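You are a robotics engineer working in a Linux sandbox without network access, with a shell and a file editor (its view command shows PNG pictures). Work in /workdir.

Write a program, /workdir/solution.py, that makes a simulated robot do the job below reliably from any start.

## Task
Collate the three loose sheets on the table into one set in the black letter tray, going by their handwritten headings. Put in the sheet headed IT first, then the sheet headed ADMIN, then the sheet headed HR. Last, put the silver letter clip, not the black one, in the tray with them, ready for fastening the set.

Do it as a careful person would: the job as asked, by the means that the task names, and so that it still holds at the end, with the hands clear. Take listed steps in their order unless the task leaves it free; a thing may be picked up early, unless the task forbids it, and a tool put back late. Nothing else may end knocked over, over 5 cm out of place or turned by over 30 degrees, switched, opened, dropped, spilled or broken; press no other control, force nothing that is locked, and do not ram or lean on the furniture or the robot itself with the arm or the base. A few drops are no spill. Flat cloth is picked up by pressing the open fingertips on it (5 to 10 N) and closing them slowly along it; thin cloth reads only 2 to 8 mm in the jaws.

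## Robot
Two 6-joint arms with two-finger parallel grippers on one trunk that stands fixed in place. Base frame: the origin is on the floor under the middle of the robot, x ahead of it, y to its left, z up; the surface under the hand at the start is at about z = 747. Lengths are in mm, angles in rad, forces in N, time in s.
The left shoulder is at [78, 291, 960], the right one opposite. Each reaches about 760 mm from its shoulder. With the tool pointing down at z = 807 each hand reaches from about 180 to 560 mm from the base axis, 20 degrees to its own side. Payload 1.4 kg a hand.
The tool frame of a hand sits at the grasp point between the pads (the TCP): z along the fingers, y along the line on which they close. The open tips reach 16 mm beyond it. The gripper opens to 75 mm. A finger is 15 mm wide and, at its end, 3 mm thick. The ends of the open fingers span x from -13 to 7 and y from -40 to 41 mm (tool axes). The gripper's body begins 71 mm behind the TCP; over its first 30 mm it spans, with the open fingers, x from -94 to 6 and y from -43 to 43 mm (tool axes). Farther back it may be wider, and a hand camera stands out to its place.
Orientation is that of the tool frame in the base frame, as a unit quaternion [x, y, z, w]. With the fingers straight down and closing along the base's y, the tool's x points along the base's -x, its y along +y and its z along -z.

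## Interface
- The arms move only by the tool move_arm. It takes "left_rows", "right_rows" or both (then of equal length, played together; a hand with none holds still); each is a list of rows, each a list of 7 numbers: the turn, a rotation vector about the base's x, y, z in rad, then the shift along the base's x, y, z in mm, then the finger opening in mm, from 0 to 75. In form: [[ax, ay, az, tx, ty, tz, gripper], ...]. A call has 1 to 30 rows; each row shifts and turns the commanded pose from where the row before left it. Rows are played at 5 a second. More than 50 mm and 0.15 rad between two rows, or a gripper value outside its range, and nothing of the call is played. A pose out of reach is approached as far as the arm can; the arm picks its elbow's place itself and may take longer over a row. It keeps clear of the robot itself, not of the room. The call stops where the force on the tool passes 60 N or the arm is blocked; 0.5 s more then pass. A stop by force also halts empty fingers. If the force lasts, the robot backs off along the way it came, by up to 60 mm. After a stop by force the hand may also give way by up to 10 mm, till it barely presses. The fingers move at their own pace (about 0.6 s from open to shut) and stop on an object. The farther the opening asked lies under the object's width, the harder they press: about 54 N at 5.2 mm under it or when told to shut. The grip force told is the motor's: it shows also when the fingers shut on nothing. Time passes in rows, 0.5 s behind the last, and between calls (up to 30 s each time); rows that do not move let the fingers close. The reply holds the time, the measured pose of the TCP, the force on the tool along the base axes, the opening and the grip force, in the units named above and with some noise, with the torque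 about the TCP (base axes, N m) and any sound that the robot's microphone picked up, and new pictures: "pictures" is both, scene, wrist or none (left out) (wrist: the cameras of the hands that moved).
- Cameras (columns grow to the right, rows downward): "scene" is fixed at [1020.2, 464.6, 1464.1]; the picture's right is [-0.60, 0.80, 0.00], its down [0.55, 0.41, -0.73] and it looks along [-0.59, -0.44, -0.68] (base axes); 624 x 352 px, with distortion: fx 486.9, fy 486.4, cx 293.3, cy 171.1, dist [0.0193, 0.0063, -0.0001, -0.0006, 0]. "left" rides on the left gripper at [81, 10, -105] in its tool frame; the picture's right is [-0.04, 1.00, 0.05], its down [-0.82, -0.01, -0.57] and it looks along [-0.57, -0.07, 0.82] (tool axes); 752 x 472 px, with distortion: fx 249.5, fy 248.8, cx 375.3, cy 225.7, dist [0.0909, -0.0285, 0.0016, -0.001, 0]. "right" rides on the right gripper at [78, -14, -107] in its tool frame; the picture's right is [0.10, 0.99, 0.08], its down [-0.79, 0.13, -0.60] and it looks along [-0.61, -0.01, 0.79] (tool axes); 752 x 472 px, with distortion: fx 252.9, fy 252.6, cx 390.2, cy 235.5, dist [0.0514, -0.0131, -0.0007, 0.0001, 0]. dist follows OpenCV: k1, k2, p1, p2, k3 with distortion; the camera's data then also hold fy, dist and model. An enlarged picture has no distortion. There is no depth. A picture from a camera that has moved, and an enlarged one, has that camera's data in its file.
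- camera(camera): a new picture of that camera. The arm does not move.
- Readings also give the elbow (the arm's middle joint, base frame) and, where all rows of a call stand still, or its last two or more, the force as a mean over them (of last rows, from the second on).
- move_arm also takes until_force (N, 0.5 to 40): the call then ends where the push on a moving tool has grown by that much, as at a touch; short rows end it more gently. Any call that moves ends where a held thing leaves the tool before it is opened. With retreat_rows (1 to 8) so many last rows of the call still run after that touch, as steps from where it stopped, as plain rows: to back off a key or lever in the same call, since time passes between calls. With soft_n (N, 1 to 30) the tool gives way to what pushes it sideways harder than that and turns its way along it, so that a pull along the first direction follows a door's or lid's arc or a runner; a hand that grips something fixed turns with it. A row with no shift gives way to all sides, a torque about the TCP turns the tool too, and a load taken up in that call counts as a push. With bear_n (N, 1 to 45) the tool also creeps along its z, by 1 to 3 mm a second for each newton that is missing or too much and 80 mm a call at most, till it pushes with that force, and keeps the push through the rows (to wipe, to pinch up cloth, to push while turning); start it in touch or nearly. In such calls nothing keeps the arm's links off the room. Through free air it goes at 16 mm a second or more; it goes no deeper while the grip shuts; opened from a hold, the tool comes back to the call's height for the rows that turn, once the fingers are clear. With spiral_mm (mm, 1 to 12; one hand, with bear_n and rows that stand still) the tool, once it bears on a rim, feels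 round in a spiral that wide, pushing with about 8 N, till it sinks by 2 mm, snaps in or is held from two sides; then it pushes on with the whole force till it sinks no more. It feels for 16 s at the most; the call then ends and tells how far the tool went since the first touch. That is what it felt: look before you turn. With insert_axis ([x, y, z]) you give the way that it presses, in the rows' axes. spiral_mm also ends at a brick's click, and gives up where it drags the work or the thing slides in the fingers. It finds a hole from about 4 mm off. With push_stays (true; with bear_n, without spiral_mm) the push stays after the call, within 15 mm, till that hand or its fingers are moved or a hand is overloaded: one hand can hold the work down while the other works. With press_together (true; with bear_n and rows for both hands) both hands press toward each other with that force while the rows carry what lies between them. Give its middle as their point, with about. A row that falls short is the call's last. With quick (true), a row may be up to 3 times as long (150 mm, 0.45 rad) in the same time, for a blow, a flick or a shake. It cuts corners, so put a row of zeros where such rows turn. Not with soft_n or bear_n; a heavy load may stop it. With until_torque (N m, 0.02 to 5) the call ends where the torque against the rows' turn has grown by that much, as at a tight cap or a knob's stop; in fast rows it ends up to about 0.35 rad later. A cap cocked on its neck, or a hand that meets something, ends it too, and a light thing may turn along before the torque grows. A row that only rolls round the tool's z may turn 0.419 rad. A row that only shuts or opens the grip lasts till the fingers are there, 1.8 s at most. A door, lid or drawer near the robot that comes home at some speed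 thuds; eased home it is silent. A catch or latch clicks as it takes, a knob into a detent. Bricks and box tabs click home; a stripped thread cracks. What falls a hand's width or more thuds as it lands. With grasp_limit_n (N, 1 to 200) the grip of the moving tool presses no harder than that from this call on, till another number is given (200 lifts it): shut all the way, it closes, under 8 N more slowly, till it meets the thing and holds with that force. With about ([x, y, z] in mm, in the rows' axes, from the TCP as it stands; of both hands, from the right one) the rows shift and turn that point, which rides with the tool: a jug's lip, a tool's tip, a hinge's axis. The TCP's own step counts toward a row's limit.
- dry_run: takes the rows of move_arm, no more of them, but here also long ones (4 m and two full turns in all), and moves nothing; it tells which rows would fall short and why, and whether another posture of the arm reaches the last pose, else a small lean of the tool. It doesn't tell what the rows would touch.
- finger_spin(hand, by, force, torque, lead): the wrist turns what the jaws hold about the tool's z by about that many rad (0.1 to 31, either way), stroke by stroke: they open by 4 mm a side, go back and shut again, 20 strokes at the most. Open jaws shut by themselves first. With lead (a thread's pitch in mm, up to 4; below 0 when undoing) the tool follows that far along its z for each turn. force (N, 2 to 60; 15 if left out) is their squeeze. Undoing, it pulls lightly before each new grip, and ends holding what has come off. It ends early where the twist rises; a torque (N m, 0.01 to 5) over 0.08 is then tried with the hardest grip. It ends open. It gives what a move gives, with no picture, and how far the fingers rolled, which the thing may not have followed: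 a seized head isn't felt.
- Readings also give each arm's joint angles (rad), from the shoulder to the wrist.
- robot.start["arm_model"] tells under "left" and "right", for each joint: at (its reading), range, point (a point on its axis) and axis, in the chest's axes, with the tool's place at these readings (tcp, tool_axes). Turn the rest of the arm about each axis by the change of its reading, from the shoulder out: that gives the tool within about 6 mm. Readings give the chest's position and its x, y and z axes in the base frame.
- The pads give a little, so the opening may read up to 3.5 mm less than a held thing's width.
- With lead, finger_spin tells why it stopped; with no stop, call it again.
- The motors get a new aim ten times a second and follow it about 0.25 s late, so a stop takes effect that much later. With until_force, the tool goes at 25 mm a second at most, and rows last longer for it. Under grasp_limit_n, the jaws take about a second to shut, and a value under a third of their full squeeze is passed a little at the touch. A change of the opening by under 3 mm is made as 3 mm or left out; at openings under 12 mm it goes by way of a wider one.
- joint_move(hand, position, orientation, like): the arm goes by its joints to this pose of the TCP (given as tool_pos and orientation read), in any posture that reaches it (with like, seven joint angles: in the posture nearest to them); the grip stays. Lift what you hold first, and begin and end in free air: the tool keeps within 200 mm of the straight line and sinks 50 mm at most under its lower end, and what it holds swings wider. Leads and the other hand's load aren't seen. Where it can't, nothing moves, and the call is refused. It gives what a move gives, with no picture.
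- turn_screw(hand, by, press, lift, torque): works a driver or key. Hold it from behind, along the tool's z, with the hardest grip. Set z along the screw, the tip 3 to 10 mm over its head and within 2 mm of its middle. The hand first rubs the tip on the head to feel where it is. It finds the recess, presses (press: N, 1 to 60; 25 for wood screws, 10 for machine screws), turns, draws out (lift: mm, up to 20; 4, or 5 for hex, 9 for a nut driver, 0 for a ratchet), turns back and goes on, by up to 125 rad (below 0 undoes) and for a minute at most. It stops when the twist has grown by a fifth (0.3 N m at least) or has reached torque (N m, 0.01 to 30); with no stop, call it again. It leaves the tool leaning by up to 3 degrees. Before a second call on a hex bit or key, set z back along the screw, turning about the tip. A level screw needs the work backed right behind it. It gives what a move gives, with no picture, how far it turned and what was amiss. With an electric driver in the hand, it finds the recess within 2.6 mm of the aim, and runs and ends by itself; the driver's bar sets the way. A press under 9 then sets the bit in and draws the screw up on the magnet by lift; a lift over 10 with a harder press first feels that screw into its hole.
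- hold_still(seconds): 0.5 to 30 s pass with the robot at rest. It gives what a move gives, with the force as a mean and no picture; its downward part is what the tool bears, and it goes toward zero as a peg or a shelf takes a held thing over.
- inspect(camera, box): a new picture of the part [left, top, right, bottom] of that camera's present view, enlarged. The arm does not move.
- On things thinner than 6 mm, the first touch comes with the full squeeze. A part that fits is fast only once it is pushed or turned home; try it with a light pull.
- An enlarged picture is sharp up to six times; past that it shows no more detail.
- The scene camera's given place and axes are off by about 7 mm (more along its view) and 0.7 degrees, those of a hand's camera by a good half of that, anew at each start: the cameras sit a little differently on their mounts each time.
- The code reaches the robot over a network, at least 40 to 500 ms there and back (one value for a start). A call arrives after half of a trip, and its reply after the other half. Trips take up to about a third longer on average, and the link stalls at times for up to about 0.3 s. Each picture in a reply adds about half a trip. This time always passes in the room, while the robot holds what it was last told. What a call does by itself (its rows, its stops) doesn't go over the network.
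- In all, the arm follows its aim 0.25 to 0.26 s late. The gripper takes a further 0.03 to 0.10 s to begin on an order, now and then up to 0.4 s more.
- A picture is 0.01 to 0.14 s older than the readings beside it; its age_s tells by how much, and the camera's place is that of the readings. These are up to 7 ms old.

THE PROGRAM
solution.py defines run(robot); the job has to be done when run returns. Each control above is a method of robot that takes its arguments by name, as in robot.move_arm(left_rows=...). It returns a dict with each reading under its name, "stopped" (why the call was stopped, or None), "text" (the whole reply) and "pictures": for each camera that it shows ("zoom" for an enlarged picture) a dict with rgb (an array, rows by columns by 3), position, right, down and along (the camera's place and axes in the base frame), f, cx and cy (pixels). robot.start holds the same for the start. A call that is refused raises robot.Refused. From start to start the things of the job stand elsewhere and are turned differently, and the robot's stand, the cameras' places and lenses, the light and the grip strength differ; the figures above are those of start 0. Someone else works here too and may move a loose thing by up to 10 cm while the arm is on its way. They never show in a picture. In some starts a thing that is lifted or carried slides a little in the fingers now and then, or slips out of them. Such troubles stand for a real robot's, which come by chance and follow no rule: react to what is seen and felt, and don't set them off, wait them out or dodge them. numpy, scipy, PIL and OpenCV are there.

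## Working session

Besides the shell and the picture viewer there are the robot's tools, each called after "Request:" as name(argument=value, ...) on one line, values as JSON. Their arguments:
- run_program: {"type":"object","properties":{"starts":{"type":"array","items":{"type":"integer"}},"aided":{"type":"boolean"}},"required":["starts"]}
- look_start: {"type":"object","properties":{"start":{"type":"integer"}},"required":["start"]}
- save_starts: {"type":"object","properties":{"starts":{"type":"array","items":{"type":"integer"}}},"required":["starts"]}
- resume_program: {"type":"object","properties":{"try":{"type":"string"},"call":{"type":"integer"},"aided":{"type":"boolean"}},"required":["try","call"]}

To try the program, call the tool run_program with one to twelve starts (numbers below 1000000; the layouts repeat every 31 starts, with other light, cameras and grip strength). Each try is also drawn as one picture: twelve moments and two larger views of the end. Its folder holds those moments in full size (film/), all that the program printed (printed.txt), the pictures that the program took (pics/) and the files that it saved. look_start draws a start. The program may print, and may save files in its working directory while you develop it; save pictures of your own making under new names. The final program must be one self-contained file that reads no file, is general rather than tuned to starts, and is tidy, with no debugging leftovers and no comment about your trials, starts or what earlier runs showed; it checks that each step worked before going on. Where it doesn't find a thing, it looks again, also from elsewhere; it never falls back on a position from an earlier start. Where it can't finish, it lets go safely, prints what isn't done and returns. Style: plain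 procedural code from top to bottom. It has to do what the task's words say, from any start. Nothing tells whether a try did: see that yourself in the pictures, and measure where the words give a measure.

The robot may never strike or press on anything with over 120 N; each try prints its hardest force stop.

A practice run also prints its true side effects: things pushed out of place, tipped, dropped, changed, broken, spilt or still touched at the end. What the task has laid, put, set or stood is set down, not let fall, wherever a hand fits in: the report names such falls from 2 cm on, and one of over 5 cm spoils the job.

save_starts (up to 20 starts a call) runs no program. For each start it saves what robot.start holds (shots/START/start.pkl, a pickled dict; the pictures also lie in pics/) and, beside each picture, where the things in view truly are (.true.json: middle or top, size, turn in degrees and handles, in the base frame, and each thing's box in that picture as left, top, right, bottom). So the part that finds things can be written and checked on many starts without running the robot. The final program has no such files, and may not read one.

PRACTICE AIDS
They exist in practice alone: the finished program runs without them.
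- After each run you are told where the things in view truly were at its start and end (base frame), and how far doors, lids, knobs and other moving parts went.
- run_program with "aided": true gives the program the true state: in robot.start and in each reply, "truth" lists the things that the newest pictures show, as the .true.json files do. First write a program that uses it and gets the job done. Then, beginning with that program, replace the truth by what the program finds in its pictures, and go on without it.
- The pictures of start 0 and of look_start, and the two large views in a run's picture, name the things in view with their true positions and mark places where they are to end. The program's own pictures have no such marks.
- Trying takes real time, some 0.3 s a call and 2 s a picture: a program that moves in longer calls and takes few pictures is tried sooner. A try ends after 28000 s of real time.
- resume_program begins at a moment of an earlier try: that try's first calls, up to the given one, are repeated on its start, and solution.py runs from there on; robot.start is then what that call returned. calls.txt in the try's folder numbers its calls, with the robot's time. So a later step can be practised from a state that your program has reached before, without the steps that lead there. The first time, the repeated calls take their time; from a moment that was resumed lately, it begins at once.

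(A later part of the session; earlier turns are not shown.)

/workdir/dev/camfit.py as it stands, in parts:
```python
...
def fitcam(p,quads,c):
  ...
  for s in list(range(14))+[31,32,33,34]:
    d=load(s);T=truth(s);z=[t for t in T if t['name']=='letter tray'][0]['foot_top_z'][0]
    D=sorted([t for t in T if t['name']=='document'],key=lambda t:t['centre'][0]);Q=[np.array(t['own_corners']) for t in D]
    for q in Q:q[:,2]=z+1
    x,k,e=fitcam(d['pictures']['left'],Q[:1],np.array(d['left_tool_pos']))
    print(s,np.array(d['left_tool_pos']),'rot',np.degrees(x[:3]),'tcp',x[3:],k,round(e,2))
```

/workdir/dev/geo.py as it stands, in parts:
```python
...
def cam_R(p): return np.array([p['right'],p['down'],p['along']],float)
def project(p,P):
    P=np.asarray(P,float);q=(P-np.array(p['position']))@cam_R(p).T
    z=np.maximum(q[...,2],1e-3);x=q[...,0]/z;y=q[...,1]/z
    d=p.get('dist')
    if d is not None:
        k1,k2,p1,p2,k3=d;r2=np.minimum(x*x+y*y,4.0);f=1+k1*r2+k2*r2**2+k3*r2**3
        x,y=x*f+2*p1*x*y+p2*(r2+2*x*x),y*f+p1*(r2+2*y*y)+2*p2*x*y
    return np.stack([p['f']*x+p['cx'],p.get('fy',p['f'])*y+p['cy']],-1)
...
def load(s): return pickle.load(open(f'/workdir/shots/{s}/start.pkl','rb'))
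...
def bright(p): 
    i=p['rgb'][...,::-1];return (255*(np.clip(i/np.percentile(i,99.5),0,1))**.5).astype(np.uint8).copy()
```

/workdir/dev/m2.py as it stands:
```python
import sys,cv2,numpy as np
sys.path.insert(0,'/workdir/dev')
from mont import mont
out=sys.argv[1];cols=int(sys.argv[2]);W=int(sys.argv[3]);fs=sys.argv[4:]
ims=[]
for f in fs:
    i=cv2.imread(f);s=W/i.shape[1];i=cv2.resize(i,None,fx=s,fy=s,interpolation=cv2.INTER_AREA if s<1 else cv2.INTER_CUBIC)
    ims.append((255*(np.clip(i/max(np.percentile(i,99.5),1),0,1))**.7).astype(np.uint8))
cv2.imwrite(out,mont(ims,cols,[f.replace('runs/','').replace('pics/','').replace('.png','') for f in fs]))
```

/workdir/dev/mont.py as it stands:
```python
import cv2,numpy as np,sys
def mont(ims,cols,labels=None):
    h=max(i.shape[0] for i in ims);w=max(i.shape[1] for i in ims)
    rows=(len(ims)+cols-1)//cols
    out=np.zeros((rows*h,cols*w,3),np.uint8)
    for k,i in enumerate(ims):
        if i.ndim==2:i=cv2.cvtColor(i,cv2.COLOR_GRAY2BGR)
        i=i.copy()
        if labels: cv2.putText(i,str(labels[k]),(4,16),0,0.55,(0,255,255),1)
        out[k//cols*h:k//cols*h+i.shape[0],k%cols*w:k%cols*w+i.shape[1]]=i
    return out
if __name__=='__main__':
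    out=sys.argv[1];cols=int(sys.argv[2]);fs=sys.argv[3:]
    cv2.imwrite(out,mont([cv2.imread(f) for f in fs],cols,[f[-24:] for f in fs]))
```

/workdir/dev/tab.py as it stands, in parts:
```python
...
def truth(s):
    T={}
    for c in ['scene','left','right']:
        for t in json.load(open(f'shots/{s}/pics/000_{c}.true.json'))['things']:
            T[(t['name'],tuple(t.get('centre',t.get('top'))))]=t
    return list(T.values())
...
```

Request:
run_program(starts=[0,1,2,8,9,11,15,21], aided=true)

```text
start 0: the program ran to its end; ended at 37 s after 29 calls; force stops 0; side effects: none; picture: runs/011_start0/film.png
truly, at the start (base frame, mm): document middle [304.0, 268.0, 748.0], its own corners [[125.0, 301.0, 749.0], [213.0, 110.0, 750.0], [483.0, 235.0, 747.0], [394.0, 425.0, 753.0]], 100% lying open; tray top [503.0, 83.0, 751.0], turned -49.0 degrees; document middle [695.0, -108.0, 748.0], its own corners [[533.0, -191.0, 749.0], [718.0, -288.0, 747.0], [857.0, -26.0, 748.0], [671.0, 72.0, 747.0]], 100% lying open; document middle [754.0, -70.0, 748.0], its own corners [[582.0, -131.0, 747.0], [754.0, -252.0, 749.0], [925.0, -9.0, 750.0], [754.0, 112.0, 751.0]], 100% lying open; letter clip middle [537.0, 353.0, 755.0], turned 109.0 degrees; letter tray middle [503.0, 83.0, 777.0], turned -49.0 degrees; silver clip jaw middle [544.0, 355.0, 760.0], turned to -0.0 degrees (shut 0.0, open 30.0)
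truly, at the end (base frame, mm): document middle [304.0, 268.0, 748.0], its own corners [[125.0, 301.0, 749.0], [213.0, 110.0, 750.0], [483.0, 235.0, 747.0], [394.0, 425.0, 753.0]], 100% lying open; tray top [503.0, 83.0, 751.0], turned -49.0 degrees; document middle [695.0, -108.0, 748.0], its own corners [[533.0, -191.0, 749.0], [718.0, -288.0, 747.0], [857.0, -26.0, 748.0], [671.0, 72.0, 747.0]], 100% lying open; document middle [754.0, -70.0, 748.0], its own corners [[582.0, -131.0, 747.0], [754.0, -252.0, 749.0], [925.0, -9.0, 750.0], [754.0, 112.0, 751.0]], 100% lying open; letter clip middle [537.0, 353.0, 755.0], turned 109.0 degrees; letter tray middle [503.0, 83.0, 777.0], turned -49.0 degrees; silver clip jaw middle [544.0, 355.0, 760.0], turned to -0.0 degrees (shut 0.0, open 30.0)
truly, parts that move: silver clip jaw turns from 0 (shut) to 30 (open) degrees: -0 at the start, -0 to -0 on the way, -0 at the end

start 1: the program ran to its end; ended at 40 s after 29 calls; force stops 0; side effects: none; picture: runs/011_start1/film.png
truly, at the start (base frame, mm): document middle [289.0, 252.0, 749.0], its own corners [[111.0, 290.0, 750.0], [193.0, 97.0, 751.0], [467.0, 214.0, 749.0], [384.0, 406.0, 755.0]], 100% lying open; tray top [482.0, 61.0, 752.0], turned -51.0 degrees; document middle [667.0, -137.0, 749.0], its own corners [[504.0, -216.0, 750.0], [688.0, -317.0, 749.0], [831.0, -57.0, 749.0], [647.0, 44.0, 753.0]], 100% lying open; document middle [728.0, -100.0, 749.0], its own corners [[555.0, -155.0, 749.0], [723.0, -282.0, 750.0], [901.0, -44.0, 752.0], [734.0, 82.0, 752.0]], 100% lying open; letter clip middle [460.0, 391.0, 756.0], turned -91.0 degrees; letter tray middle [482.0, 61.0, 780.0], turned -51.0 degrees; silver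 clip jaw middle [453.0, 391.0, 761.0], turned to -0.0 degrees (shut 0.0, open 30.0)
truly, at the end (base frame, mm): document middle [289.0, 252.0, 749.0], its own corners [[111.0, 290.0, 750.0], [193.0, 97.0, 751.0], [467.0, 214.0, 749.0], [384.0, 406.0, 755.0]], 100% lying open; tray top [482.0, 61.0, 752.0], turned -51.0 degrees; document middle [667.0, -137.0, 749.0], its own corners [[504.0, -216.0, 750.0], [688.0, -317.0, 749.0], [831.0, -57.0, 749.0], [647.0, 44.0, 753.0]], 100% lying open; document middle [728.0, -100.0, 749.0], its own corners [[555.0, -155.0, 749.0], [723.0, -282.0, 750.0], [901.0, -44.0, 752.0], [734.0, 82.0, 752.0]], 100% lying open; letter clip middle [460.0, 391.0, 756.0], turned -91.0 degrees; letter tray middle [482.0, 61.0, 780.0], turned -51.0 degrees; silver clip jaw middle [453.0, 391.0, 761.0], turned to -0.0 degrees (shut 0.0, open 30.0)
truly, parts that move: silver clip jaw turns from 0 (shut) to 30 (open) degrees: -0 at the start, -0 to -0 on the way, -0 at the end

start 2: the program ran to its end; ended at 37 s after 29 calls; force stops 0; side effects: none; picture: runs/011_start2/film.png
truly, at the start (base frame, mm): document middle [303.0, 246.0, 756.0], its own corners [[125.0, 282.0, 757.0], [209.0, 90.0, 758.0], [481.0, 209.0, 761.0], [396.0, 401.0, 762.0]], 100% lying open; tray top [496.0, 59.0, 760.0], turned -50.0 degrees; document middle [688.0, -131.0, 757.0], its own corners [[527.0, -216.0, 757.0], [715.0, -311.0, 756.0], [849.0, -46.0, 756.0], [662.0, 49.0, 761.0]], 100% lying open; document middle [746.0, -97.0, 756.0], its own corners [[574.0, -156.0, 756.0], [744.0, -279.0, 757.0], [918.0, -38.0, 759.0], [748.0, 85.0, 759.0]], 100% lying open; letter clip middle [428.0, 446.0, 763.0], turned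 -2.0 degrees; silver clip jaw middle [428.0, 439.0, 768.0], turned to -0.0 degrees (shut 0.0, open 30.0); letter tray middle [496.0, 59.0, 791.0], turned -50.0 degrees
truly, at the end (base frame, mm): document middle [303.0, 246.0, 756.0], its own corners [[125.0, 282.0, 757.0], [209.0, 90.0, 758.0], [481.0, 209.0, 761.0], [396.0, 401.0, 762.0]], 100% lying open; tray top [496.0, 59.0, 760.0], turned -50.0 degrees; document middle [688.0, -131.0, 757.0], its own corners [[527.0, -216.0, 757.0], [715.0, -311.0, 756.0], [849.0, -46.0, 756.0], [662.0, 49.0, 761.0]], 100% lying open; document middle [746.0, -97.0, 756.0], its own corners [[574.0, -156.0, 756.0], [744.0, -279.0, 757.0], [918.0, -38.0, 759.0], [748.0, 85.0, 759.0]], 100% lying open; letter clip middle [428.0, 446.0, 763.0], turned -2.0 degrees; silver clip jaw middle [428.0, 439.0, 768.0], turned to -0.0 degrees (shut 0.0, open 30.0); letter tray middle [496.0, 59.0, 791.0], turned -50.0 degrees
truly, parts that move: silver clip jaw turns from 0 (shut) to 30 (open) degrees: -0 at the start, -0 to -0 on the way, -0 at the end

start 8: the program ran to its end; ended at 46 s after 29 calls; force stops 0; side effects: none; picture: runs/011_start8/film.png
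truly, at the start (base frame, mm): document middle [315.0, 246.0, 755.0], its own corners [[138.0, 286.0, 756.0], [218.0, 92.0, 756.0], [492.0, 206.0, 759.0], [412.0, 399.0, 760.0]], 100% lying open; tray top [507.0, 54.0, 758.0], turned -51.0 degrees; document middle [689.0, -140.0, 755.0], its own corners [[523.0, -215.0, 755.0], [704.0, -321.0, 754.0], [854.0, -65.0, 755.0], [674.0, 39.0, 768.0]], 100% lying open; document middle [752.0, -109.0, 754.0], its own corners [[578.0, -163.0, 754.0], [745.0, -290.0, 756.0], [925.0, -55.0, 757.0], [759.0, 73.0, 758.0]], 100% lying open; letter clip middle [523.0, 433.0, 762.0], turned 131.0 degrees; letter tray middle [507.0, 54.0, 788.0], turned -51.0 degrees; silver clip jaw middle [529.0, 437.0, 767.0], turned to -0.0 degrees (shut 0.0, open 30.0)
truly, at the end (base frame, mm): document middle [315.0, 246.0, 755.0], its own corners [[138.0, 286.0, 756.0], [218.0, 92.0, 756.0], [492.0, 206.0, 759.0], [412.0, 399.0, 760.0]], 100% lying open; tray top [507.0, 54.0, 758.0], turned -51.0 degrees; document middle [689.0, -140.0, 755.0], its own corners [[523.0, -215.0, 755.0], [704.0, -321.0, 754.0], [854.0, -65.0, 755.0], [674.0, 39.0, 768.0]], 100% lying open; document middle [752.0, -109.0, 754.0], its own corners [[578.0, -163.0, 754.0], [745.0, -290.0, 756.0], [925.0, -55.0, 757.0], [759.0, 73.0, 758.0]], 100% lying open; letter clip middle [523.0, 433.0, 762.0], turned 131.0 degrees; letter tray middle [507.0, 54.0, 788.0], turned -51.0 degrees; silver clip jaw middle [529.0, 437.0, 767.0], turned to -0.0 degrees (shut 0.0, open 30.0)
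truly, parts that move: silver clip jaw turns from 0 (shut) to 30 (open) degrees: -0 at the start, -0 to -0 on the way, -0 at the end

start 9: the program ran to its end; ended at 34 s after 29 calls; force stops 0; side effects: none; picture: runs/011_start9/film.png
truly, at the start (base frame, mm): document middle [274.0, 261.0, 755.0], its own corners [[93.0, 270.0, 756.0], [206.0, 93.0, 757.0], [456.0, 253.0, 760.0], [343.0, 429.0, 761.0]], 100% lying open; tray top [494.0, 106.0, 759.0], turned -41.0 degrees; document middle [710.0, -56.0, 755.0], its own corners [[563.0, -163.0, 756.0], [762.0, -230.0, 755.0], [857.0, 51.0, 755.0], [658.0, 118.0, 761.0]], 100% lying open; document middle [764.0, -11.0, 755.0], its own corners [[603.0, -95.0, 755.0], [789.0, -191.0, 756.0], [925.0, 73.0, 758.0], [739.0, 169.0, 758.0]], 100% lying open; letter clip middle [401.0, 473.0, 762.0], turned 163.0 degrees; silver clip jaw middle [403.0, 480.0, 767.0], turned to -0.0 degrees (shut 0.0, open 30.0); letter tray middle [494.0, 106.0, 790.0], turned -41.0 degrees
truly, at the end (base frame, mm): document middle [274.0, 261.0, 755.0], its own corners [[93.0, 270.0, 756.0], [206.0, 93.0, 757.0], [456.0, 253.0, 760.0], [343.0, 429.0, 761.0]], 100% lying open; tray top [494.0, 106.0, 759.0], turned -41.0 degrees; document middle [710.0, -56.0, 755.0], its own corners [[563.0, -163.0, 756.0], [762.0, -230.0, 755.0], [857.0, 51.0, 755.0], [658.0, 118.0, 761.0]], 100% lying open; document middle [764.0, -11.0, 755.0], its own corners [[603.0, -95.0, 755.0], [789.0, -191.0, 756.0], [925.0, 73.0, 758.0], [739.0, 169.0, 758.0]], 100% lying open; letter clip middle [401.0, 473.0, 762.0], turned 163.0 degrees; letter tray middle [494.0, 106.0, 790.0], turned -41.0 degrees; silver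 clip jaw middle [403.0, 480.0, 767.0], turned to -0.0 degrees (shut 0.0, open 30.0)
truly, parts that move: silver clip jaw turns from 0 (shut) to 30 (open) degrees: -0 at the start, -0 to -0 on the way, -0 at the end

start 11: the program ran to its end; ended at 34 s after 29 calls; force stops 0; side effects: none; picture: runs/011_start11/film.png
truly, at the start (base frame, mm): document middle [254.0, 261.0, 749.0], its own corners [[73.0, 265.0, 751.0], [190.0, 91.0, 751.0], [436.0, 257.0, 749.0], [319.0, 431.0, 755.0]], 100% lying open; tray top [480.0, 110.0, 753.0], turned -40.0 degrees; document middle [704.0, -54.0, 750.0], its own corners [[554.0, -156.0, 750.0], [750.0, -229.0, 749.0], [854.0, 49.0, 750.0], [657.0, 122.0, 749.0]], 100% lying open; document middle [752.0, -2.0, 749.0], its own corners [[592.0, -89.0, 749.0], [781.0, -181.0, 751.0], [912.0, 85.0, 752.0], [723.0, 178.0, 753.0]], 100% lying open; letter clip middle [396.0, 489.0, 757.0], turned 59.0 degrees; silver clip jaw middle [402.0, 485.0, 762.0], turned to -0.0 degrees (shut 0.0, open 30.0); letter tray middle [480.0, 110.0, 779.0], turned -40.0 degrees
truly, at the end (base frame, mm): document middle [254.0, 261.0, 749.0], its own corners [[73.0, 265.0, 751.0], [190.0, 91.0, 751.0], [436.0, 257.0, 749.0], [319.0, 431.0, 755.0]], 100% lying open; tray top [480.0, 110.0, 753.0], turned -40.0 degrees; document middle [704.0, -54.0, 750.0], its own corners [[554.0, -156.0, 750.0], [750.0, -229.0, 749.0], [854.0, 49.0, 750.0], [657.0, 122.0, 749.0]], 100% lying open; document middle [752.0, -2.0, 749.0], its own corners [[592.0, -89.0, 749.0], [781.0, -181.0, 751.0], [912.0, 85.0, 752.0], [723.0, 178.0, 753.0]], 100% lying open; letter clip middle [396.0, 489.0, 757.0], turned 59.0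 degrees; letter tray middle [480.0, 110.0, 779.0], turned -40.0 degrees; silver clip jaw middle [402.0, 485.0, 762.0], turned to -0.0 degrees (shut 0.0, open 30.0)
truly, parts that move: silver clip jaw turns from 0 (shut) to 30 (open) degrees: -0 at the start, -0 to -0 on the way, -0 at the end

start 15: the program ran to its end; ended at 49 s after 29 calls; force stops 0; side effects: none; picture: runs/011_start15/film.png
truly, at the start (base frame, mm): document middle [287.0, 274.0, 741.0], its own corners [[105.0, 281.0, 742.0], [219.0, 105.0, 742.0], [468.0, 267.0, 745.0], [354.0, 443.0, 746.0]], 100% lying open; tray top [509.0, 122.0, 744.0], turned -41.0 degrees; document middle [728.0, -41.0, 741.0], its own corners [[582.0, -148.0, 742.0], [781.0, -215.0, 740.0], [875.0, 67.0, 741.0], [676.0, 133.0, 746.0]], 100% lying open; document middle [780.0, 9.0, 740.0], its own corners [[620.0, -77.0, 740.0], [808.0, -171.0, 742.0], [940.0, 95.0, 743.0], [753.0, 188.0, 744.0]], 100% lying open; letter clip middle [554.0, 477.0, 748.0], turned 35.0 degrees; letter tray middle [509.0, 122.0, 774.0], turned -41.0 degrees; silver clip jaw middle [558.0, 471.0, 753.0], turned to -0.0 degrees (shut 0.0, open 30.0)
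truly, at the end (base frame, mm): document middle [287.0, 274.0, 741.0], its own corners [[105.0, 281.0, 742.0], [219.0, 105.0, 742.0], [468.0, 267.0, 745.0], [354.0, 443.0, 746.0]], 100% lying open; tray top [509.0, 122.0, 744.0], turned -41.0 degrees; document middle [728.0, -41.0, 741.0], its own corners [[582.0, -148.0, 742.0], [781.0, -215.0, 740.0], [875.0, 67.0, 741.0], [676.0, 133.0, 746.0]], 100% lying open; document middle [780.0, 9.0, 740.0], its own corners [[620.0, -77.0, 740.0], [808.0, -171.0, 742.0], [940.0, 95.0, 743.0], [753.0, 188.0, 744.0]], 100% lying open; letter clip middle [554.0, 477.0, 748.0], turned 35.0 degrees; letter tray middle [509.0, 122.0, 774.0], turned -41.0 degrees; silver clip jaw middle [558.0, 471.0, 753.0], turned to -0.0 degrees (shut 0.0, open 30.0)
truly, parts that move: silver clip jaw turns from 0 (shut) to 30 (open) degrees: -0 at the start, -0 to -0 on the way, -0 at the end

start 21: the program ran to its end; ended at 33 s after 29 calls; force stops 0; side effects: none; picture: runs/011_start21/film.png
truly, at the start (base frame, mm): document middle [258.0, 316.0, 758.0], its own corners [[76.0, 323.0, 759.0], [191.0, 147.0, 760.0], [440.0, 310.0, 762.0], [325.0, 485.0, 763.0]], 100% lying open; tray top [482.0, 164.0, 761.0], turned -41.0 degrees; document middle [699.0, 9.0, 758.0], its own corners [[551.0, -97.0, 759.0], [749.0, -166.0, 757.0], [847.0, 115.0, 758.0], [650.0, 181.0, 774.0]], 100% lying open; document middle [753.0, 50.0, 758.0], its own corners [[593.0, -36.0, 758.0], [781.0, -130.0, 759.0], [913.0, 136.0, 761.0], [726.0, 229.0, 761.0]], 100% lying open; letter clip middle [367.0, 502.0, 765.0], turned 56.0 degrees; letter tray middle [482.0, 164.0, 791.0], turned -41.0 degrees; silver clip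 jaw middle [373.0, 498.0, 770.0], turned to -0.0 degrees (shut 0.0, open 30.0)
truly, at the end (base frame, mm): document middle [258.0, 316.0, 758.0], its own corners [[76.0, 323.0, 759.0], [191.0, 147.0, 760.0], [440.0, 310.0, 762.0], [325.0, 485.0, 763.0]], 100% lying open; tray top [482.0, 164.0, 761.0], turned -41.0 degrees; document middle [699.0, 9.0, 758.0], its own corners [[551.0, -97.0, 759.0], [749.0, -166.0, 757.0], [847.0, 115.0, 758.0], [650.0, 181.0, 774.0]], 100% lying open; document middle [753.0, 50.0, 758.0], its own corners [[593.0, -36.0, 758.0], [781.0, -130.0, 759.0], [913.0, 136.0, 761.0], [726.0, 229.0, 761.0]], 100% lying open; letter clip middle [367.0, 502.0, 765.0], turned 56.0 degrees; letter tray middle [482.0, 164.0, 791.0], turned -41.0 degrees; silver clip jaw middle [373.0, 498.0, 770.0], turned to -0.0 degrees (shut 0.0, open 30.0)
truly, parts that move: silver clip jaw turns from 0 (shut) to 30 (open) degrees: -0 at the start, -0 to -0 on the way, -0 at the end
```

```bash
cd /workdir && R=runs/011_start2/pics; python3 dev/m2.py v/a.png 4 480 $(ls $R/*left.png | tail -6) $(ls $R/*right.png | tail -6); cat > /tmp/a.py <<'EOF'
import sys;sys.path.insert(0,'dev')
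from camfit import *
for s in (0,1,2,8,9,11,15,21):
    d=pickle.load(open(f'runs/011_start{s}/data.pkl','rb'));T=truth(s);z=[t for t in T if t['name']=='letter tray'][0]['foot_top_z'][0]
    D=sorted([t for t in T if t['name']=='document'],key=lambda t:t['centre'][0]);Q=[np.array(t['own_corners']) for t in D]
    for q in Q:q[:,2]=z+1
    o=''
    for k in('start','L1','L2','L3','R2','R3','R4','R5'):
        h='right' if k[0]=='R' else 'left';r=d[k]
        x,n,e=fitcam(r['pictures'][h],Q,np.array(r[h+'_tool_pos']))
        o+=' %s %s%s%s'%(k[:2],np.degrees(x[:3]).round().astype(int),x[3:].round().astype(int),'' if e<.5 and n.sum()>50 else '?')
    print(s,o.replace('  ',' ').replace('[ ','['))
EOF
python3 /tmp/a.py
```

```text
Traceback (most recent call last):
  File "/tmp/a.py", line 10, in <module>
    x,n,e=fitcam(r['pictures'][h],Q,np.array(r[h+'_tool_pos']))
                                             ~^^^^^^^^^^^^^^^
KeyError: 'left_tool_pos'
```

View /workdir/v/a.png

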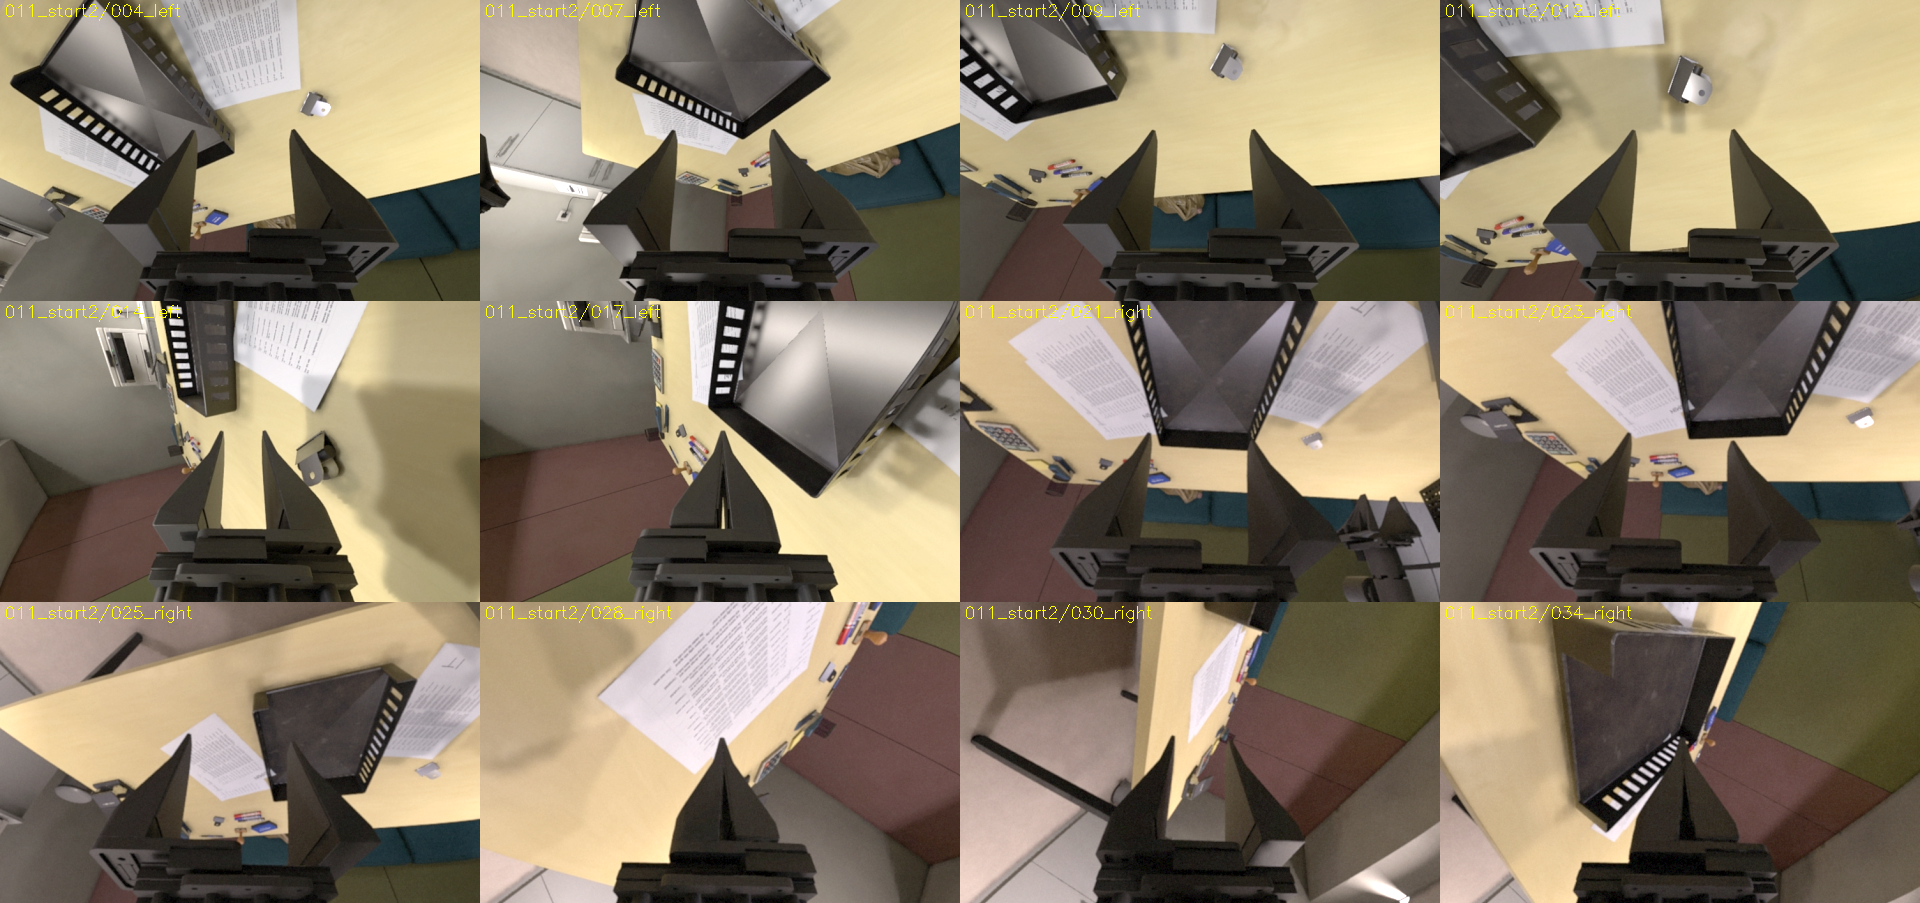

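```bash
cd /workdir && cat > dev/d11.py <<'EOF'
import sys;sys.path.insert(0,'dev')
from camfit import *
def load11(s,run='011'):
    d=pickle.load(open(f'runs/{run}_start{s}/data.pkl','rb'));st=d['start'];P={}
    for h in('left','right'):
        p=st['pictures'][h];c=cam_R(p)@(np.array(st[h+'_tool_pos'])-p['position']);M=cam_R(p)@Rot.from_quat(st[h+'_orientation']).as_matrix()
        for k in [h[0].upper()+'0']+[k for k in d if k[0]==h[0].upper()]:
            q=p if k[1]=='0' else d[k]['pictures'][h];q['tcp']=cam_R(q).T@c+q['position'];q['tool']=cam_R(q).T@M;P[k]=q
    P['S']=d['S']['pictures']['scene'];P['S']['tcp']=np.array(P['S']['position'])
    return P
EOF
cat > /tmp/a.py <<'EOF'
import sys;sys.path.insert(0,'dev')
from d11 import *
for s in (0,1,2,8,9,11,15,21):
    P=load11(s);T=truth(s);z=[t for t in T if t['name']=='letter tray'][0]['foot_top_z'][0]
    D=sorted([t for t in T if t['name']=='document'],key=lambda t:t['centre'][0]);Q=[np.array(t['own_corners']) for t in D]
    for q in Q:q[:,2]=z+1
    o=''
    for k in('L0','L1','L5','R0','R1','R2','R3','R4'):
        x,n,e=fitcam(P[k],Q,P[k]['tcp'])
        o+=' %s %s%s%s'%(k[:2],np.degrees(x[:3]).round().astype(int),x[3:].round().astype(int),'' if e<.5 and n.sum()>50 else '?')
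    print(s,o.replace('  ',' ').replace('[ ','['))
EOF
python3 /tmp/a.py
```

```text
0  L0 [0 -2 -1][2 -5 -7] L1 [0 -2 -1][4 -2 -5] L5 [1 -2 -1][3 -3 -8]? R0 [-1 1 4][7 -8 0] R1 [-1 0 4][9 -3 -1] R2 [-1 0 4][7 -2 0] R3 [0 0 4][8 -2 0] R4 [-2 0 3][1 -9 -9]
1  L0 [-4 -5 1][-5 -10  0] L1 [-3 -5 0][4 2 0] L5 [3 -5 2][-11 15 -5]? R0 [-2 2 -4][4 -7 6] R1 [0 3 -3][2 -10  0] R2 [1 3 -3][0 -7 -1] R3 [1 2 -4][0 -3 2] R4 [0 -3 -2][11 -11 -40]?
2  L0 [-1 0 9][0 -6 -1] L1 [-2 0 8][-2 -8 -1] L5 [1 0 1][-9 -5 41]? R0 [-27 -22 -17][-1 134 -160]? R1 [-2 -2 1][-2 4 -1] R2 [-2 -2 1][-2 2 -1] R3 [-2 -2 1][-1 2 -1] R4 [-6 -7 0][15 -5 -33]
8  L0 [2 1 -3][5  2 -12] L1 [0 3 -3][9  1 -11] L5 [-2 0 -1][17 -13 -7]? R0 [0 3 1][4 -8 -9] R1 [0 3 2][5 -4 -10] R2 [0 3 2][5 -2 -9] R3 [2 2 2][4 -1 -8] R4 [-3 -4 2][14 -8 -42]?
9  L0 [0 -2 -1][-3 4 -5] L1 [1 -2 -1][-4 3 -4] L5 [1 -2 -1][0 -3 -16]? R0 [0 1 0][11 2 -5] R1 [-2 1 0][8 2 -2] R2 [-1 1 1][8 2 -1] R3 [-1 2 1][9 3 -2] R4 [-4 -6 0][19 -16 -45]
11  L0 [-1 3 2][-3 2 2] L1 [-1 3 2][-5 3 0] L5 [-5 2 2][11 -7 4] R0 [0 -4 5][-2 13 -1] R1 [-1 -4 4][-3 9 2] R2 [-3 -4 4][-2 8 2] R3 [-3 -3 5][1 5 0] R4 [-6 -10  2][14 -4 -32]?
15  L0 [0 0 0][-3 -3 7] L1 [-1 0 0][-5 -4 7] L5 [-2 -1 2][2 0 -2]? R0 [-3 4 3][5 -14  5] R1 [-3 4 4][2 -14 -2] R2 [-2 4 4][-1 -10 -3] R3 [0 4 4][0 -4 3] R4 [-2 4 3][-2 -9 -13]
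21  L0 [1 1 1][1 4 -1] L1 [1 2 1][0 2 1] L5 [-2 3 0][8 -1 -1] R0 [18 -6 -3][ 1  -1 -212]? R1 [-2 3 -2][6 -6 -8] R2 [-1 3 -2][5 -4 -8] R3 [0 3 -2][4 -1 -5] R4 [1 3 -1][10 -12 -21]
```

```bash
cd /workdir && cat > /tmp/a.py <<'EOF'
import sys;sys.path.insert(0,'dev')
from d11 import *
from mont import mont
ims=[]
for s,k in((9,'R6'),(9,'R5'),(11,'R6'),(11,'R3')):
    P=load11(s);ims.append(bright(P[k]))
cv2.imwrite('v/a.png',mont(ims,2,['']*4))
# colours
for s in range(0,40,2):
    d=load(s);T=truth(s);t=[t for t in T if t['name']=='letter tray'][0];z=t['foot_top_z'][0];ty=np.radians(t['yaw']+90);n=np.array([np.cos(ty),np.sin(ty),0]);m=np.array([-n[1],n[0],0]);C=np.array([*t['centre'][:2],z])
    p=d['pictures']['right'];L=np.log(cv2.medianBlur(p['rgb'],9).astype(float)+4);o=''
    for name,a,b in(('table',-220,-200),('floor',-400,-330),('paper',-60,-330),('tray',-60,0)):
        u,v=project(p,C+n*a+m*b).round().astype(int);c=L[np.clip(v,0,471),np.clip(u,0,751)]
        o+=' %s L%.2f b%.2f r%.2f'%(name,c[:2].mean(),c[2]-c[:2].mean(),c[0]-c[1])
    print(s,o)
EOF
python3 /tmp/a.py
```

```text
0  table L4.86 b-0.34 r0.06 floor L4.71 b-0.12 r-0.02 paper L3.24 b-0.15 r-0.04 tray L3.30 b-0.08 r0.00
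2  table L4.71 b-0.43 r0.18 floor L4.63 b-0.16 r0.18 paper L4.92 b-0.00 r0.08 tray L3.22 b-0.12 r0.16
4  table L4.88 b-0.27 r0.16 floor L4.79 b-0.04 r0.09 paper L4.99 b0.08 r0.06 tray L3.45 b-0.05 r0.10
6  table L4.76 b-0.45 r0.13 floor L4.68 b-0.17 r0.05 paper L4.86 b-0.04 r0.01 tray L3.26 b-0.37 r0.08
8  table L4.86 b-0.25 r0.08 floor L4.92 b-0.05 r0.04 paper L2.92 b-0.08 r0.05 tray L3.24 b-0.02 r0.04
10  table L4.54 b-0.37 r0.11 floor L4.58 b-0.16 r0.05 paper L2.97 b-0.26 r0.05 tray L3.24 b-0.06 r0.04
12  table L4.71 b-0.46 r0.14 floor L4.56 b-0.24 r0.14 paper L4.98 b-0.05 r0.05 tray L3.15 b-0.21 r0.13
14  table L4.84 b-0.37 r0.09 floor L4.74 b-0.13 r0.04 paper L3.09 b-0.20 r0.00 tray L3.26 b-0.08 r0.00
16  table L4.71 b-0.34 r0.03 floor L4.46 b-0.05 r-0.03 paper L3.04 b-0.10 r0.00 tray L3.24 b-0.06 r-0.04
18  table L4.76 b-0.25 r0.08 floor L4.77 b0.01 r0.05 paper L3.20 b-0.02 r0.04 tray L3.20 b0.06 r0.04
20  table L2.92 b-0.28 r0.05 floor L4.69 b-0.12 r0.09 paper L4.90 b0.01 r0.02 tray L3.42 b-0.24 r0.10
22  table L4.89 b-0.34 r0.05 floor L4.87 b-0.11 r0.00 paper L5.05 b0.05 r-0.03 tray L3.43 b-0.03 r0.06
24  table L4.74 b-0.29 r-0.01 floor L4.76 b-0.07 r-0.04 paper L4.79 b0.09 r-0.10 tray L3.18 b0.08 r-0.08
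26  table L3.07 b-0.23 r0.05 floor L4.80 b-0.14 r0.01 paper L5.06 b-0.03 r-0.05 tray L3.43 b-0.26 r0.06
28  table L2.56 b-0.17 r0.00 floor L4.97 b-0.10 r0.08 paper L5.09 b0.01 r0.01 tray L3.45 b-0.05 r0.03
30  table L4.71 b-0.31 r0.07 floor L4.52 b-0.09 r0.04 paper L3.24 b-0.06 r0.04 tray L3.22 b-0.04 r0.00
32  table L4.81 b-0.20 r0.04 floor L4.80 b0.04 r-0.02 paper L2.83 b0.00 r0.00 tray L3.18 b0.04 r0.00
34  table L4.91 b-0.48 r0.15 floor L4.97 b-0.14 r0.12 paper L3.11 b-0.28 r0.13 tray L3.22 b-0.17 r0.08
36  table L4.81 b-0.43 r0.12 floor L4.72 b-0.16 r0.09 paper L3.30 b-0.20 r0.07 tray L3.33 b-0.15 r0.07
38  table L2.30 b-0.11 r0.00 floor L4.76 b-0.12 r0.03 paper L4.82 b-0.02 r-0.02 tray L3.18 b-0.09 r0.08
```

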